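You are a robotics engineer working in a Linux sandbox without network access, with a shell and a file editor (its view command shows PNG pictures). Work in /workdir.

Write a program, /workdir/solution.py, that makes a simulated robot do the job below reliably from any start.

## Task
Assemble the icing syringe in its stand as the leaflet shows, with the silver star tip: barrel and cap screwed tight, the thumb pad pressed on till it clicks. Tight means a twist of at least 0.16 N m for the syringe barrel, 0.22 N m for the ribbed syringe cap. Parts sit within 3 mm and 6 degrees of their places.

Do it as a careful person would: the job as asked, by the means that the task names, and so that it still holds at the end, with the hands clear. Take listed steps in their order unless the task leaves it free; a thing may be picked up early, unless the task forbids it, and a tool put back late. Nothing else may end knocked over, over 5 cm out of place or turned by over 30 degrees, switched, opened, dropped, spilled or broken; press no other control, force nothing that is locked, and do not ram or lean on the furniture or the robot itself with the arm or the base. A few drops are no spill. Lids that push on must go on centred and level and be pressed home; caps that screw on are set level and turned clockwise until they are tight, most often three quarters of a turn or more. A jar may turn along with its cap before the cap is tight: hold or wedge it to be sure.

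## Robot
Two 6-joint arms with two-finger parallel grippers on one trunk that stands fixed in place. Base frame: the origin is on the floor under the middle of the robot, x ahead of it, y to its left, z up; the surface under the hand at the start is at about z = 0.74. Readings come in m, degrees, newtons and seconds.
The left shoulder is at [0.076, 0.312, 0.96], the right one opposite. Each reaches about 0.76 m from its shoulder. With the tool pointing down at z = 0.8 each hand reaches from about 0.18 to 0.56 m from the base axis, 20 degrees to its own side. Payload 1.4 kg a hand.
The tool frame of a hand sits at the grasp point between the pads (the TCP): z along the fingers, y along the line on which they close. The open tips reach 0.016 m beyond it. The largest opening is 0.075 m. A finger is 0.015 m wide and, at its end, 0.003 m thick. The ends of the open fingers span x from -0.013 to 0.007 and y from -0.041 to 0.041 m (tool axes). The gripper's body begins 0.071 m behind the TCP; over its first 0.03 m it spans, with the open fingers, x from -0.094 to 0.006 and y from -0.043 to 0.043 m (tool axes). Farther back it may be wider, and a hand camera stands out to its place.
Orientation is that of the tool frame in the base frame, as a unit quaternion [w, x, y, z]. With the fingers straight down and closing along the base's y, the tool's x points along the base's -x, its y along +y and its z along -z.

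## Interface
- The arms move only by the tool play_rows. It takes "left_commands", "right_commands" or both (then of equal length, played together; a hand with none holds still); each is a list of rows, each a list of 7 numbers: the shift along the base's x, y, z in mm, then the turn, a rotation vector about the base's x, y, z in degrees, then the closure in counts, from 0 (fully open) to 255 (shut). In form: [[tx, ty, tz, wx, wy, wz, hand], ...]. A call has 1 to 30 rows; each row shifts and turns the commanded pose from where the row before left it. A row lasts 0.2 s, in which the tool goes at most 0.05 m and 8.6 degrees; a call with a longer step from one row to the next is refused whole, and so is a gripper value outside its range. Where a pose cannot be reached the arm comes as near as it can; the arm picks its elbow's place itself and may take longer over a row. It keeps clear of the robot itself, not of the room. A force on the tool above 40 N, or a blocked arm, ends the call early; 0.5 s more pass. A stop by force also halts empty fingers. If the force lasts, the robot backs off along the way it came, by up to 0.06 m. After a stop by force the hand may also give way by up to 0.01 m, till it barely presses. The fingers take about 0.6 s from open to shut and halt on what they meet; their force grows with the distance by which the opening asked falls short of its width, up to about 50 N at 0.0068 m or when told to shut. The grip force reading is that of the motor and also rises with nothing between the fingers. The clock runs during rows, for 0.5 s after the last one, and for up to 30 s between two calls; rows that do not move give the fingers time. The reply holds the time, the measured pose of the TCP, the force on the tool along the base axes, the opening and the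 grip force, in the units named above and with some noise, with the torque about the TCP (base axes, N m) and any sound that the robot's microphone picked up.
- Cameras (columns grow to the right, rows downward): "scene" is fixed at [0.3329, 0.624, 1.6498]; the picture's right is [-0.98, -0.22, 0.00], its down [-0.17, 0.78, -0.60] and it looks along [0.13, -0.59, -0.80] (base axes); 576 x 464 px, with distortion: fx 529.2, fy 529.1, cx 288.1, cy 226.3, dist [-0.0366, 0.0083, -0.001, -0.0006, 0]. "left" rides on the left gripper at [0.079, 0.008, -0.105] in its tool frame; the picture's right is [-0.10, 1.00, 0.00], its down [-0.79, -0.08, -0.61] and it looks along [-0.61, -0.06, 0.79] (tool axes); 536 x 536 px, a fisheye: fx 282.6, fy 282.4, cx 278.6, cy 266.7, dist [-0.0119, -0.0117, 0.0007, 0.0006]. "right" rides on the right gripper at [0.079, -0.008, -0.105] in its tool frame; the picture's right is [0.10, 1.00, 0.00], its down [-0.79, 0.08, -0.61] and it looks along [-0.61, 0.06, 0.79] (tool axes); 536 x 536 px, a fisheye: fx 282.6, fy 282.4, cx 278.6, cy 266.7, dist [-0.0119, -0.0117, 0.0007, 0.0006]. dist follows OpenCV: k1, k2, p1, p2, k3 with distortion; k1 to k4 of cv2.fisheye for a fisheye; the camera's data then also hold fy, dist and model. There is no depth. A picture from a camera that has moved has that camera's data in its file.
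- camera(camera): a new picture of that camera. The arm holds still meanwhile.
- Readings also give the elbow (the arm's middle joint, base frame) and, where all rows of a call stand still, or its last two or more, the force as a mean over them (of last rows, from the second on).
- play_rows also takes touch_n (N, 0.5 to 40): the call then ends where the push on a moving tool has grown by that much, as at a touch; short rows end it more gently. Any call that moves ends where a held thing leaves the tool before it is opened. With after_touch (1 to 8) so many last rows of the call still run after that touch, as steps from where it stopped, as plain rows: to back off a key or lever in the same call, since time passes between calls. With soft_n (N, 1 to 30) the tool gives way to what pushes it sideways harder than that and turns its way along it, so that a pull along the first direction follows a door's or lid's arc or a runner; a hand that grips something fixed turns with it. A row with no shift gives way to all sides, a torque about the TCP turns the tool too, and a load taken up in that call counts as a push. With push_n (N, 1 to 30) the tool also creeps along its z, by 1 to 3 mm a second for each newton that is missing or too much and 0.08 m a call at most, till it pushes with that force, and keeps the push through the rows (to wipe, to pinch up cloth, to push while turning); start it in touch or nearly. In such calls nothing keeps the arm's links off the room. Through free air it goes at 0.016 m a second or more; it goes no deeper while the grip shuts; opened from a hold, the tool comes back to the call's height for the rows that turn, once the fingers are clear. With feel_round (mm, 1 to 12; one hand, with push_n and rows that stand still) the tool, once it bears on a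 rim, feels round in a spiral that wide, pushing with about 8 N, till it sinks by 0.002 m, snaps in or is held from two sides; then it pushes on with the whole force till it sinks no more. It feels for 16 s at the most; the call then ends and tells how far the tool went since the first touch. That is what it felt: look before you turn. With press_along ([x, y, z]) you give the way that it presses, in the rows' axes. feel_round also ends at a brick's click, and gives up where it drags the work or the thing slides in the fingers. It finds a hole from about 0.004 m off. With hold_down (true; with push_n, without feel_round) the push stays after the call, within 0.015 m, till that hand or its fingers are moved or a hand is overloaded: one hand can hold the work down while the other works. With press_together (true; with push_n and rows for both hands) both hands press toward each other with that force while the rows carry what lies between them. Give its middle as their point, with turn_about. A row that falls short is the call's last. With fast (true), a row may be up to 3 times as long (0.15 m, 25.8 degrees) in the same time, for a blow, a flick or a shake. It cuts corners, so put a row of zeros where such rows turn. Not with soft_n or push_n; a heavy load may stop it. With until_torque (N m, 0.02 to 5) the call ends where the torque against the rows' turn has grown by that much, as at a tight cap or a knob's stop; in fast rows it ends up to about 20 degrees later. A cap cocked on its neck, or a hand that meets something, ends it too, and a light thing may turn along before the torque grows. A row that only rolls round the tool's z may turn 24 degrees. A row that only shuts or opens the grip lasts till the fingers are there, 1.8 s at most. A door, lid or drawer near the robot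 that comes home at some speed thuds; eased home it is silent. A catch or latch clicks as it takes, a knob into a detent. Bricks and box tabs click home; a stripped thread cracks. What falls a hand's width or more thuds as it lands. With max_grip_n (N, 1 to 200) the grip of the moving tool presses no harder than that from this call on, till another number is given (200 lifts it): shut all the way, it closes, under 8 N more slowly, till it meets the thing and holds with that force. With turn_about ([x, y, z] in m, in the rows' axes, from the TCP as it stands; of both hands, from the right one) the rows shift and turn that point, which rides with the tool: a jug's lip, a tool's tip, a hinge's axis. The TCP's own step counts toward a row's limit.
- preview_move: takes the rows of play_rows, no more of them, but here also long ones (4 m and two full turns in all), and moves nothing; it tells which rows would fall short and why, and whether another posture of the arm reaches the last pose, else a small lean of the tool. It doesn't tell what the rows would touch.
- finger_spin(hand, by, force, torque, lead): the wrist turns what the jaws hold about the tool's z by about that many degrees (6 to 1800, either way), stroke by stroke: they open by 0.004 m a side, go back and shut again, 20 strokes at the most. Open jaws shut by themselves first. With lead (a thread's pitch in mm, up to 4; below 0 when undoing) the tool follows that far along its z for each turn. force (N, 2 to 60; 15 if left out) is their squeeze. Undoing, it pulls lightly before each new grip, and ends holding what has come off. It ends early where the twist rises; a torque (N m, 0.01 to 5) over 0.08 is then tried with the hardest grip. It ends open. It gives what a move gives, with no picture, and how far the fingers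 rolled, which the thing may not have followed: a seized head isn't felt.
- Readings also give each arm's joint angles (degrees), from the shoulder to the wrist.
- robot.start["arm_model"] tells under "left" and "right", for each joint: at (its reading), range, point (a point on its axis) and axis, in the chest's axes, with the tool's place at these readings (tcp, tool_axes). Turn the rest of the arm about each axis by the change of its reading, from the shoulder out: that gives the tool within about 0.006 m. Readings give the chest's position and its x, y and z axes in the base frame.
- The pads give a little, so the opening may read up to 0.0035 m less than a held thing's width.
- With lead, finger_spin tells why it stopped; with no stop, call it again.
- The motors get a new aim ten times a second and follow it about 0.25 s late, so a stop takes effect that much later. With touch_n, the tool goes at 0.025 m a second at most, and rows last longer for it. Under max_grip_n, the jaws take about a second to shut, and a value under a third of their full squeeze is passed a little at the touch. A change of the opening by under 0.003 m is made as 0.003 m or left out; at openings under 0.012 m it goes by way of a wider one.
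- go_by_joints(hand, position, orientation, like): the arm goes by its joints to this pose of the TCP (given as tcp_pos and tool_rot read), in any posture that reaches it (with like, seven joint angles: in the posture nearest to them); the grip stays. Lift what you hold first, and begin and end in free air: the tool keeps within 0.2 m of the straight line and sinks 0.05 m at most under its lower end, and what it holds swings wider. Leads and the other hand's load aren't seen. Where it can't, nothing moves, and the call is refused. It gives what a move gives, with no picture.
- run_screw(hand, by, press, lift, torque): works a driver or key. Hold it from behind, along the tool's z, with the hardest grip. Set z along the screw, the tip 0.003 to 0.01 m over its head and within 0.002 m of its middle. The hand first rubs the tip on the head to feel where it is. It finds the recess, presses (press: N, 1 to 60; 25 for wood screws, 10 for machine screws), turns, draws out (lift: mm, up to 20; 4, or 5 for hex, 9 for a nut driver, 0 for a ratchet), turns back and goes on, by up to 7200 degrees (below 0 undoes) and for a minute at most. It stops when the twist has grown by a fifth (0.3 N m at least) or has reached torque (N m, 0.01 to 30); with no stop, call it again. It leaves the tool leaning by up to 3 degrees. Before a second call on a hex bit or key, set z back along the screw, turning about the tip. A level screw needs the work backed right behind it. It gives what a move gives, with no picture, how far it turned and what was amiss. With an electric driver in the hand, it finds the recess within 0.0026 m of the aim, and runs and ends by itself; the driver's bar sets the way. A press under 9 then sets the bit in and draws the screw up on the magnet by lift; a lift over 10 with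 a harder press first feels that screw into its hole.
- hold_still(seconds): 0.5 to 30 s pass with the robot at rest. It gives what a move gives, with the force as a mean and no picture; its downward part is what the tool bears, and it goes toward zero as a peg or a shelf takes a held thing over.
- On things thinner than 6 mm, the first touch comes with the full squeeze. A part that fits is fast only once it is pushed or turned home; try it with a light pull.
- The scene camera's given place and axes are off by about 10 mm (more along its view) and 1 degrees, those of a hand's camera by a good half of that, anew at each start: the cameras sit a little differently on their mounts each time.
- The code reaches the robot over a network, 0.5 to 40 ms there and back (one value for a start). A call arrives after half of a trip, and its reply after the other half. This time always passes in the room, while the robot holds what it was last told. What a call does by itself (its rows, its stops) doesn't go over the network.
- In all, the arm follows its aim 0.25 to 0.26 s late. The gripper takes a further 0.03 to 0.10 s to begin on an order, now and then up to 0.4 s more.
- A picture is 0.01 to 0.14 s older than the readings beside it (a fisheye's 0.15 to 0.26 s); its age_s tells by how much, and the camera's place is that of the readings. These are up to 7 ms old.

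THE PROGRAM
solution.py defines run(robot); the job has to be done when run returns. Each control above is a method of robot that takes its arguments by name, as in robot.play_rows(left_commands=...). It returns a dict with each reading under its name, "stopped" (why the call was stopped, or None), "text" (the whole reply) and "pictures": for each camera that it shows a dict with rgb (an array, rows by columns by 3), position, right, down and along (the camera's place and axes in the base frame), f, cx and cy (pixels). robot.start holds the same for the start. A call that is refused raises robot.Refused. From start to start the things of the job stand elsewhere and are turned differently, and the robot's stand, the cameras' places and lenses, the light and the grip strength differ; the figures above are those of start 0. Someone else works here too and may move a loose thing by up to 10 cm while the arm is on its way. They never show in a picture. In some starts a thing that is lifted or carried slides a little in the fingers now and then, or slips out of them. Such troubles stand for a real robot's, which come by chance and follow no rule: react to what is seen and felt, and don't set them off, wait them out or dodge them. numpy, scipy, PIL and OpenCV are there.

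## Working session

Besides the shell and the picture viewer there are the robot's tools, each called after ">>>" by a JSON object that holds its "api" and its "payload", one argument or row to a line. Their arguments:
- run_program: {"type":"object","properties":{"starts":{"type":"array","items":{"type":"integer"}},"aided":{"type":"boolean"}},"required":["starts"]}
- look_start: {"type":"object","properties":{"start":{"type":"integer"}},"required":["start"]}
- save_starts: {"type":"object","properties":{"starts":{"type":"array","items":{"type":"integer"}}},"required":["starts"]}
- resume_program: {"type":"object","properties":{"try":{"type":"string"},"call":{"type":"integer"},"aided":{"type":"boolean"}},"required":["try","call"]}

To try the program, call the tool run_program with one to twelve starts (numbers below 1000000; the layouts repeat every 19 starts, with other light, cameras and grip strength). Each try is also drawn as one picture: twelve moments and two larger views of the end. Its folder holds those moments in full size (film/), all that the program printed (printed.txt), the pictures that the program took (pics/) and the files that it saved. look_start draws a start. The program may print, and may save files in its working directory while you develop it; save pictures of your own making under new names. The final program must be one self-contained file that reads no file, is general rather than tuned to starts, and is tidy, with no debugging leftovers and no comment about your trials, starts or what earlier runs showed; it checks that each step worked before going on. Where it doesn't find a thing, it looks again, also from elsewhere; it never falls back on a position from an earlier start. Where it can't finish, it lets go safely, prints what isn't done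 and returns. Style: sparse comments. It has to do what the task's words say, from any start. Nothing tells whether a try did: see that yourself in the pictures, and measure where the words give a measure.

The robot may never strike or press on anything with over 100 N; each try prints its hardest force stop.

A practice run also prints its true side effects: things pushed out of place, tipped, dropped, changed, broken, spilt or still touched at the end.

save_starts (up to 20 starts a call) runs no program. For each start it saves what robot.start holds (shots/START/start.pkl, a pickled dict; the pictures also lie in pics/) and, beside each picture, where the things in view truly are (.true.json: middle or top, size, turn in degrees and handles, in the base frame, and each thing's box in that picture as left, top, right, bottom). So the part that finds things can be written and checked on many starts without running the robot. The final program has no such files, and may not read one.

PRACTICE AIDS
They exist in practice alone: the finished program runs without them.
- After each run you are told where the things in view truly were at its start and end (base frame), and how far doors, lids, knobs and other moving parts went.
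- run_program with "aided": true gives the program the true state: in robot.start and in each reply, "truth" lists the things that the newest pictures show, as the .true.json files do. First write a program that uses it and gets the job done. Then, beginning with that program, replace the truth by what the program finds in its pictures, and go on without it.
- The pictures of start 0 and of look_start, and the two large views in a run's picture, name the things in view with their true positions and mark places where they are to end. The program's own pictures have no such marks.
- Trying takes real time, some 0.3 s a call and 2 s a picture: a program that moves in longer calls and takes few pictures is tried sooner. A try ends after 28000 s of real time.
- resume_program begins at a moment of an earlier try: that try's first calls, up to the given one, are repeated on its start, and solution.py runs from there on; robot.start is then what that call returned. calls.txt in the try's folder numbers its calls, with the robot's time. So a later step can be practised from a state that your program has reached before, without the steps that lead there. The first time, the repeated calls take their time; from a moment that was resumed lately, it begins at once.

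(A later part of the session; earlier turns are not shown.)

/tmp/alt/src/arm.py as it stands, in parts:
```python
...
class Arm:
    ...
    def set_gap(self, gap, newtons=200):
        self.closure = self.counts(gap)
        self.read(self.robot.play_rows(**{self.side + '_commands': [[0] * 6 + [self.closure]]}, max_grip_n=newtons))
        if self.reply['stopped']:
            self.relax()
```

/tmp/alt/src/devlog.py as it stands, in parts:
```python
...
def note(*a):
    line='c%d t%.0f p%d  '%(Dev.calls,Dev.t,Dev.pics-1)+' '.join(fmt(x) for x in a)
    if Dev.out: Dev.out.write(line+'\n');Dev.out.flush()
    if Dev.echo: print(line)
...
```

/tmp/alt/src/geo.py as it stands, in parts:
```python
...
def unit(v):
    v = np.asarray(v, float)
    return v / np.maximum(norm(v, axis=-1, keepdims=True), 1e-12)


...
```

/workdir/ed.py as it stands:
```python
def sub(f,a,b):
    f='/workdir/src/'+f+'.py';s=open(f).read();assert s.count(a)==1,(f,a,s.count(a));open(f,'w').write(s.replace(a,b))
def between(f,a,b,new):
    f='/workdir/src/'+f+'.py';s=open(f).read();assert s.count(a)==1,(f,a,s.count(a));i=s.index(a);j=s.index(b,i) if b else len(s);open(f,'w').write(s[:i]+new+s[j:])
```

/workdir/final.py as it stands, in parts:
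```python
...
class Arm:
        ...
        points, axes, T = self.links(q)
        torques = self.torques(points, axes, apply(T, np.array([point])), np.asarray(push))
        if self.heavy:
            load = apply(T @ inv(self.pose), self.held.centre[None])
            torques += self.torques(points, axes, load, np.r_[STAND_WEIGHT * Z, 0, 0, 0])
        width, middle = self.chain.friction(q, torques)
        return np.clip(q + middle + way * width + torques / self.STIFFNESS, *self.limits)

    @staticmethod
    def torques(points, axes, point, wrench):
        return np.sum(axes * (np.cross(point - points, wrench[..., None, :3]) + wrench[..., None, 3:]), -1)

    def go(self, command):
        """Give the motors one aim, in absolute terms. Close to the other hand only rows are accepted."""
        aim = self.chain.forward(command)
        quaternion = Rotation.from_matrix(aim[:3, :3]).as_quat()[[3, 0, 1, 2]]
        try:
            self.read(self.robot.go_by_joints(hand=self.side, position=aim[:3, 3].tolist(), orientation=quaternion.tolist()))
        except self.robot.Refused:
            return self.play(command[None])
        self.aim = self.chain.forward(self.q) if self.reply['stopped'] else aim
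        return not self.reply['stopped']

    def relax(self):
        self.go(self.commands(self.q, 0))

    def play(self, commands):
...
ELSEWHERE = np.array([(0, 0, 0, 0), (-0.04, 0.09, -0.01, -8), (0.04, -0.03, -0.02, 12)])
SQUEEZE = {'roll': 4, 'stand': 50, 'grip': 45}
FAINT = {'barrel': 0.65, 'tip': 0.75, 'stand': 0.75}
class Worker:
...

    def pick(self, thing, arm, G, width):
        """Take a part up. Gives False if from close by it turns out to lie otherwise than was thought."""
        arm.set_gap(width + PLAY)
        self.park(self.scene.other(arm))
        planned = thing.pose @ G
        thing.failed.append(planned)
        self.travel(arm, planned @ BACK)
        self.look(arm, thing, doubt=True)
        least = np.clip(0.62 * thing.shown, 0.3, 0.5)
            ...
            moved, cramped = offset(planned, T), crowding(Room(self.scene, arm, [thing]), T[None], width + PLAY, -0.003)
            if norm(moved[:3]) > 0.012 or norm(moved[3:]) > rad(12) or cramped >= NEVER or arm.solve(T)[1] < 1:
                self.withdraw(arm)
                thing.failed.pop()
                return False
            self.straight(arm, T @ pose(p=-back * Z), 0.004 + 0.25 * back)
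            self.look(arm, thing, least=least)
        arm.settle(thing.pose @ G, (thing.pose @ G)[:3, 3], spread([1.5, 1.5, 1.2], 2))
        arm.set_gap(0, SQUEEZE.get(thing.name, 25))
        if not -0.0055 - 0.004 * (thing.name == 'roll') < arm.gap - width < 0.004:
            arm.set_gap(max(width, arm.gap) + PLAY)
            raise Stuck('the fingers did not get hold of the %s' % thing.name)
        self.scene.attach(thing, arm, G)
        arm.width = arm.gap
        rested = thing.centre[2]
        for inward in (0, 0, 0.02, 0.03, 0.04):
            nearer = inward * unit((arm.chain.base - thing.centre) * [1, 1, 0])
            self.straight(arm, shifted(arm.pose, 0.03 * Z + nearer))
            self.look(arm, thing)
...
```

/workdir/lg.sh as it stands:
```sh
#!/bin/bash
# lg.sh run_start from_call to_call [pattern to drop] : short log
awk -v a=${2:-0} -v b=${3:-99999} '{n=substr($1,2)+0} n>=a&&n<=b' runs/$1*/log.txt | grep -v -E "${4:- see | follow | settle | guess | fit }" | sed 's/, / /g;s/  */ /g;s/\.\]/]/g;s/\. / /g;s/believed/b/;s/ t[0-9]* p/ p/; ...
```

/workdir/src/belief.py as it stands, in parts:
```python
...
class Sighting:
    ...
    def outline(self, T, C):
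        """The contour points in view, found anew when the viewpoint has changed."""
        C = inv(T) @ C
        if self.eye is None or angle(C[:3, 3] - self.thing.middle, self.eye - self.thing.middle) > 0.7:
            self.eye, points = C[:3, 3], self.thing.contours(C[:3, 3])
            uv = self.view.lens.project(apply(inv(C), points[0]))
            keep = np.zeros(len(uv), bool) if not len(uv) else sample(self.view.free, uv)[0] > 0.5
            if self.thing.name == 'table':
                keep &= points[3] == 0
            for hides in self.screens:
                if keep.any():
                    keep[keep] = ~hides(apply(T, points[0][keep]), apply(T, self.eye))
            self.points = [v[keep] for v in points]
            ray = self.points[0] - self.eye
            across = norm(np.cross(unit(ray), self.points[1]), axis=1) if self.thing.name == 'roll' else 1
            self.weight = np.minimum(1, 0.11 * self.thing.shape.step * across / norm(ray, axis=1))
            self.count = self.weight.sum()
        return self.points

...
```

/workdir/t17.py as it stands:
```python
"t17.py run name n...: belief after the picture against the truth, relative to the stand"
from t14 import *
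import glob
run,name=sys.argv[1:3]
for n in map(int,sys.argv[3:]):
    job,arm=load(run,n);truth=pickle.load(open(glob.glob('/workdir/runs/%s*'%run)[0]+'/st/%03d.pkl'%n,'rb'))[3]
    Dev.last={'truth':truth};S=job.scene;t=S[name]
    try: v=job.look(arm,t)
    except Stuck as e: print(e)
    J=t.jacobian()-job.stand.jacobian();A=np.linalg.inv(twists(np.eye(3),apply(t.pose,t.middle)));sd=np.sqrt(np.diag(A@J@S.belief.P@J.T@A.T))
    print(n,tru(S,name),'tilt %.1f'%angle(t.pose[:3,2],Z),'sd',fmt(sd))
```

```bash
cd /workdir && cat > e1.py <<'EOF'
from ed import *
sub('belief',"""            across = norm(np.cross(unit(ray), self.points[1]), axis=1) if self.thing.name == 'roll' else 1
            self.weight = np.minimum(1, 0.11 * self.thing.shape.step * across / norm(ray, axis=1))
""","""            length = self.thing.shape.step * norm(np.cross(unit(ray), self.points[1]), axis=1)
            self.weight = np.minimum(1, 0.11 * length / norm(ray, axis=1))
""")
sub('work',"SQUEEZE = {'roll': 4, 'stand': 50, 'grip': 45}","SQUEEZE = {'roll': 1, 'stand': 50, 'grip': 45}")
sub('work',"""        arm.set_gap(0, SQUEEZE.get(thing.name, 25))
        note('  gap', arm.gap, width, arm.reply[arm.side + '_grasp_force'])
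""","""        self.take_hold(arm, thing)
        note('  gap', arm.gap, width, arm.reply[arm.side + '_grasp_force'])
""")
sub('work',"""    def pick(self, thing, arm, G, width):""","""    @staticmethod
    def take_hold(arm, thing):
        \"\"\"Shut the fingers. On the soft roll they shut as gently as they can, and again if they stop at a mere touch.\"\"\"
        for tries_left in range(7)[::-1]:
            arm.set_gap(0, SQUEEZE.get(thing.name, 25))
            note('  shut', arm.gap, arm.reply[arm.side + '_grasp_force'])
            if thing.name != 'roll' or arm.gap < 0.0292 or not tries_left:
                return
            arm.set_gap(0.036 + 0.0015 * tries_left)

    def pick(self, thing, arm, G, width):""")
EOF
python e1.py; N=40 W=170 ./lg.sh 052_start75 132 152 "follow|settle|fit |guess|see "; python t17.py 052_start75 barrel 38 39 40 41 42 43; N=24 W=170 ./lg.sh 052_start73 490 503 "follow|settle|fit |guess|see "
```

```text
c134 p37 watch barrel 0.4776 574.8
c136 p38 watch barrel 0.3697 582.9
c138 p39 watch barrel 0.3143 551.7
c139 p39 gap 0.0432 0.044 23.1
c141 p40 watch barrel 0.7632 325.1
c141 p40 in hand [37.6 -0.4 22.7 | 0.1 36.4 0.1] gap 0.0432 up 0.02328
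c141 p40 place False 2.344
c143 p41 watch barrel 0.7115 341.9
c145 p42 watch barrel 0.7634 323.1
c146 p42 down [-2.8 -3.0 -0.8 | -0.5 0.4 -0.0]
c150 p43 watch barrel 0.1448 136
c150 p43 STUCK the barrel is not where it was
38  barrel true [269. 255.  32.] yaw 148 tilt 90, believed [241.8, 248.7, 32.0] tilt 88.8 sd [1.6 1.5 0.9 | 5.3 1.5 1.1]
39  barrel true [269. 255.  32.] yaw 148 tilt 90, believed [241.8, 248.8, 32.0] tilt 88.8 sd [1.7 1.6 0.9 | 5.3 1.7 1.3]
40  barrel true [265. 255.  59.] yaw 142 tilt 90, believed [266.0, 255.0, 59.3] tilt 89.5 sd [1.4 1.4 1.0 | 1.5 0.4 0.4]
41  barrel true [ 77. 371.  58.] yaw 113 tilt 38, believed [63.5, 345.8, 84.9] tilt 0.1 sd [1.8 0.6 1.3 | 0.7 0.7 1.6]
42  barrel true [ 77. 370.  47.] yaw 117 tilt 60, believed [59.9, 340.1, 48.4] tilt 5.0 sd [1.9 0.8 1.4 | 0.8 0.7 1.5]
the barrel is not where it was
43  barrel true [ 80. 380.  22.] yaw 194 tilt 90, believed [64.7, 340.6, 56.1] tilt 0.2 sd [2.0 1.2 1.2 | 1.0 1.0 3.0]
c490 p91 turned 2.831 0.1 [0.6 -0.4 -0.9 | -0.1 -0.1 0.6] cap true [ 0 -1 186] tilt 0 b [0.3 -0.3 186.6]
c491 p91 turned 2.922 0.08 [1.0 -0.6 0.6 | -0.2 -0.2 0.6] cap true [ -1 -1 186] tilt 1 b [0.3 -0.3 186.6]
c492 p91 turned 2.948 0.08 [-0.0 -0.8 0.6 | -0.0 -0.2 0.3] cap true [ -1 -2 186] tilt 1 b [0.3 -0.3 186.6]
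c493 p91 turned 2.974 0.06 [0.0 -0.7 0.8 | -0.2 -0.1 0.4] cap true [ -1 -1 186] tilt 1 b [0.3 -0.3 186.6]
c494 p91 turned 2.999 0.08 [-0.3 -0.9 0.7 | -0.0 -0.1 0.7] cap true [ -1 -1 186] tilt 1 b [0.3 -0.3 186.6]
c495 p91 turned 3.023 0.16 [-0.6 -1.4 0.5 | -0.2 -0.4 1.0] cap true [ -2 -1 186] tilt 1 b [0.3 -0.3 186.6]
c496 p91 turned 3.046 0.51 [-1.3 -1.4 0.8 | 0.1 -0.4 3.0] cap true [ -2 -1 186] tilt 1 b [0.3 -0.3 186.6]
c498 p91 TIGHT cap 3.046 0.51 0.09
c500 p92 watch stand 0.932 192.3
c500 p92 CHECK cap 0.8158 97.11 0 [0.8 -0.4 -4.1 | 1.5 1.5 0.1] cap true [ 0 0 186] tilt 0 b [1.1 -0.8 181.9]
c500 p92 DONE cap cap true [ 0 0 186] tilt 0 b [0.1 -0.1 186.0]
c500 p92 === checkpoint pad
c500 p92 pick pad right 1.496 beta 24 [-0.0053 -0 0.0241]
c503 p93 watch pad 0.04959 105.1
c503 p93 STUCK the pad is not where it was
```

```bash
cd /workdir; cat solution.py; ls
```

```text
import sys,os
os.environ['OMP_NUM_THREADS']=os.environ['OPENBLAS_NUM_THREADS']='1'
sys.path[:0]=['/workdir/src']
from devlog import *
from job import *
import job
FROM=None;UPTO='pad'
def run(robot):
    robot=begin(robot);names=list(SEATS)
    if FROM: w=restore('/workdir/runs/%s/ck_%s.pkl'%FROM,robot);names=names[names.index(FROM[1]):]
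    else: w=Dev.job=Job(robot)
    try:
        for n in names[:names.index(UPTO)+1]:
            checkpoint(w,n);w.do(n);note('DONE',n,tru(w.scene,n))
    except Stuck as e: print('NOT DONE',n,e);note('GAVE UP',n,e)
    w.finish();print(final(w))
__pycache__
board.pkl
build.py
bundle.pkl
dims.json
dv.py
e1.py
ed.py
ex.py
final.py
final_v1.py
kin.py
lg.sh
models.py
mont.py
off.py
ov.py
ovm.py
pics
pl.py
runs
rv.py
shots
sm.sh
sol_dev.py
solution.py
src
src_v1
src_v2
src_v3
src_v4
src_v5
src_v6
src_v7
start0
sv.py
t1.py
t10.py
t11.py
t12.py
t13.py
t14.py
t15.py
t16.py
t17.py
t18.py
t19.py
t2.py
t20.py
t21.py
t22.py
t23.py
t24.py
t25.py
t26.py
t27.py
t28.py
t29.py
t3.py
t30.py
t31.py
t32.py
t33.py
t34.py
t35.py
t36.py
t37.py
t38.py
t39.py
t4.py
t40.py
t5.py
t6.py
t7.py
t8.py
t9.py
t_board.py
t_bundle.py
t_dims.py
t_finger.py
t_show.py
truth.py
v
x.py
x_grip.py
x_grip2.py
```

```bash
cd /workdir; cat src/work.py
```

```text
from scene import *
from grasp import *

SURVEY = np.array([(0.47, 0.5, 0.93, 12), (0.48, 0.3, 0.93, 12), (0.47, 0.08, 0.93, 12), (0.33, 0.12, 0.94, 0),
                   (0.27, 0.43, 0.97, 0)])
ELSEWHERE = np.array([(0, 0, 0, 0), (-0.04, 0.09, -0.01, -8), (0.04, -0.03, -0.02, 12)])
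SQUEEZE = {'roll': 1, 'stand': 50, 'grip': 45}
FAINT = {'barrel': 0.65, 'tip': 0.75, 'stand': 0.75}


class Worker:
    """Looks for parts, picks them up and puts them down."""

    def __init__(self, robot):
        self.scene, self.surveys = Scene(robot), 0

    def look(self, arm, *things, doubt=False, least=0.3):
        """Take a picture. The given things have to show where they are believed to be, or close by."""
        scene = self.scene
        if arm.held:
            arm.held.loosen(spread(0.4, 2) if arm.heavy else spread(0.15, 0.4))
        for thing in scene.things.values():
            if thing.name in RESTS and thing.parent is scene['board']:
                rolls = abs(thing.pose[2, 2]) < 0.7
                thing.loosen(spread([0.6, 0.6, 0.1], 0.7) if rolls else spread(0.05, 0.05))
        view = scene.see(arm, scene.prepare(arm, arm.picture()))
        for thing in things:
            if thing.name in view.sightings and view.sightings[thing.name].count > (45 if thing.name == 'stand' else 8):
                share = lambda: view.sightings[thing.name].score / FAINT.get(thing.name, 1)
                if share() < (0.9 if thing is arm.held else 0.7):
                    scene.reconsider(arm, view, thing, scene.nearby(view, thing), scene.freedom(thing), 10)
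                if share() < 0.5 and thing is arm.held:
                    scene.reconsider(arm, view, thing, scene.nearby(view, thing, 100), scene.freedom(thing), 10)
                if share() < 0.9 and thing is arm.held and thing.name == 'barrel':
                    scene.reconsider(arm, view, thing, thing.pose @ RINGS, scene.freedom(thing))
                if thing.name in (*PIVOTS, 'stand') and (doubt or share() < 0.7 and thing is arm.held and thing.colour != 'odd'):
                    scene.reconsider(arm, view, thing, [thing.pose], spread(3, 5))
                    others = mirages(thing, view.pose[:3, 3]) if thing.size < 0.03 and doubt else []
                    scene.reconsider(arm, view, thing, rivals(thing, thing.pose)[1:] + others, spread(3, 5))
                note('   watch', thing.name, share(), view.sightings[thing.name].count)
                thing.shown = share()
                if share() < least:
                    raise Stuck('the %s is not where it was' % thing.name)
        return view

    def travel(self, arm, T, least=-0.005):
        if arm.gripping and not arm.held:
            self.let_go(arm)
            self.withdraw(arm)
        (q, slack), room = arm.solve(T), Room(self.scene, arm)
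        if slack < 0 or room.clearance(q[None])[0] < least:
            raise Stuck('the %s hand cannot get to where it is needed' % arm.side)
        if abs(q - arm.q).max() > rad(1.5) and not arm.follow(room.route(q)):
            raise Stuck('the %s arm was stopped on its way' % arm.side)

    def hover(self, arm, x, y, z, lean):
        p = np.array([x, y * arm.sign, z])
        d = p - arm.chain.base
        self.travel(arm, pose(leaning(0.5 * deg(np.arctan2(d[1], d[0])), lean), p), 0.015)

    def park(self, arm):
        self.hover(arm, *SURVEY[-1])

    def straight(self, arm, T, step=0.008):
        path, slack = arm.line(T, step)
        if slack < -1 or not arm.follow(path):
            raise Stuck('the %s arm cannot go straight on' % arm.side)

    def lift(self, arm, height):
        T = shifted(arm.pose, height * Z)
        self.straight(arm, T if arm.solve(T)[1] > 2 else tipped(arm, T, 8), 0.005)

    def withdraw(self, arm):
        """Back the hand off along its fingers, and farther if it still straddles something tall."""
        backs = arm.pose @ pose(p=np.outer(np.arange(0.005, 0.09 if arm.pose[2, 2] < -0.7 else 0.05, 0.01), -Z))
        backs = backs[np.minimum.accumulate(arm.solve(backs)[1]) > 0]
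        if len(backs):
            clear = Room(self.scene, arm).around(backs, 0) > 0.012
            clear[:4], clear[-1] = False, True
            self.straight(arm, backs[np.argmax(clear)])

    def onlookers(self, point):
        """Bring one hand after the other to where it sees a point from close by."""
        for arm in sorted(self.scene.arms, key=lambda arm: norm(point - arm.chain.base)):
            R = np.array([outward(arm, point, lean) for lean in (25, 40, 10)])
            for T in pose(R, point - R @ [0, 0, 0.06]):
                with suppress(Stuck):
                    self.park(self.scene.other(arm))
                    self.travel(arm, T, 0.01)
                    yield arm
                    break

    def survey(self):
        """Look over the whole table, from other places each time, and find the loose parts."""
        views, shift = [], ELSEWHERE[self.surveys % len(ELSEWHERE)]
        self.surveys += 1
        for arm in self.scene.arms:
            self.park(arm)
        for arm in self.scene.arms:
            for stop in SURVEY[:-1] + shift:
                with suppress(Stuck):
                    self.hover(arm, *stop)
                    views.append(self.look(arm))
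            self.park(arm)
            views.append(self.look(arm))
        self.scene.locate(views)

    @staticmethod
    def take_hold(arm, thing):
        """Shut the fingers. On the soft roll they shut as gently as they can, and again if they stop at a mere touch."""
        for tries_left in range(7)[::-1]:
            arm.set_gap(0, SQUEEZE.get(thing.name, 25))
            note('  shut', arm.gap, arm.reply[arm.side + '_grasp_force'])
            if thing.name != 'roll' or arm.gap < 0.0292 or not tries_left:
                return
            arm.set_gap(0.036 + 0.0015 * tries_left)

    def pick(self, thing, arm, G, width):
        """Take a part up. Gives False if from close by it turns out to lie otherwise than was thought."""
        arm.set_gap(width + PLAY)
        self.park(self.scene.other(arm))
        planned = thing.pose @ G
        thing.failed.append(planned)
        self.travel(arm, planned @ BACK)
        self.look(arm, thing, doubt=True)
        least = np.clip(0.62 * thing.shown, 0.3, 0.5)
        for back in (0.015, 0):
            if thing.name not in FOLD:
                G = max(pose(spin(Z, rad(np.arange(-20, 21)))) @ G, key=lambda G: np.sum((thing.pose @ G * planned)[:3, :3]))
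            T = thing.pose @ G
            moved, cramped = offset(planned, T), crowding(Room(self.scene, arm, [thing]), T[None], width + PLAY, -0.003)
            if norm(moved[:3]) > 0.012 or norm(moved[3:]) > rad(12) or cramped >= NEVER or arm.solve(T)[1] < 1:
                note('MOVED', moved, cramped, arm.solve(T)[1])
                self.withdraw(arm)
                thing.failed.pop()
                return False
            self.straight(arm, T @ pose(p=-back * Z), 0.004 + 0.25 * back)
            self.look(arm, thing, least=least)
        arm.settle(thing.pose @ G, (thing.pose @ G)[:3, 3], spread([1.5, 1.5, 1.2], 2))
        note('  settled', offset(thing.pose @ G, arm.pose))
        self.take_hold(arm, thing)
        note('  gap', arm.gap, width, arm.reply[arm.side + '_grasp_force'])
        if not -0.0055 - 0.004 * (thing.name == 'roll') < arm.gap - width < 0.004:
            arm.set_gap(max(width, arm.gap) + PLAY)
            raise Stuck('the fingers did not get hold of the %s' % thing.name)
        self.scene.attach(thing, arm, G)
        arm.width = arm.gap
        rested = thing.centre[2]
        for inward in (0, 0, 0.02, 0.03, 0.04):
            nearer = inward * unit((arm.chain.base - thing.centre) * [1, 1, 0])
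            self.straight(arm, shifted(arm.pose, 0.03 * Z + nearer))
            self.look(arm, thing)
            note('  in hand', offset(inv(G), inv(arm.pose) @ thing.pose), 'gap', arm.gap, 'up', thing.centre[2] - rested)
            if thing.centre[2] > rested + 0.02:
                thing.failed.clear()
                return True
        raise Stuck('the %s does not come up' % thing.name)

    def tool_for(self, arm, T):
        return T @ inv(arm.held.pose) @ arm.pose

    def set_down(self, arm, T):
        thing = arm.held
        self.travel(arm, self.tool_for(arm, shifted(T, 0.03 * Z)))
        self.look(arm, thing)
        self.straight(arm, self.tool_for(arm, shifted(T, 0.006 * Z)))
        self.look(arm, thing)
        self.straight(arm, self.tool_for(arm, shifted(T, -(0.009 if arm.heavy else 0.003) * Z)), 0.003)
        note('  down', offset(T, thing.pose))
        self.let_go(arm)
        self.scene.lay(thing, thing.pose, spread(2, 3))
        self.withdraw(arm)
        self.look(arm, thing)
        note('  left', offset(T, thing.pose))

    def let_go(self, arm):
        if arm.held:
            arm.held.put(arm.held.pose, spread(2, 3), self.scene['board'])
        arm.held = None
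        self.scene.belief.fade(arm.sag, 0, NONE)
        arm.relax()
        arm.set_gap(arm.gap + PLAY + 0.002)

    @staticmethod
    def require(thing):
        if not thing.known:
            raise Stuck('the %s was not found' % thing.name)
        return thing

    def bring(self, thing, goal, regrip=False):
        """Get the part into a hand that can take it to the goal. Gives the arm and the part's pose there."""
        plan = Plan(self.scene, thing, goal)
        for _ in range(8):
            arm = thing.parent
            if arm not in self.scene.arms:
                try:
                    arm, G, width = plan.pick()
                except Stuck:
                    for arm in self.onlookers(thing.centre):
                        self.look(arm, thing, doubt=True)
                    arm, G, width = plan.pick()
                note('pick', thing.name, arm.side, plan.cost, 'beta', angle(G[:3, 2], -Z), apply(G, [0, 0, 0]))
                regrip = False
                if not self.pick(thing, arm, G, width):
                    continue
            T, final = plan.place(arm, regrip)
            note('place', final, plan.cost)
            if final:
                return arm, T
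            self.set_down(arm, T)
        raise Stuck('no useful grip on the %s was found' % thing.name)
```

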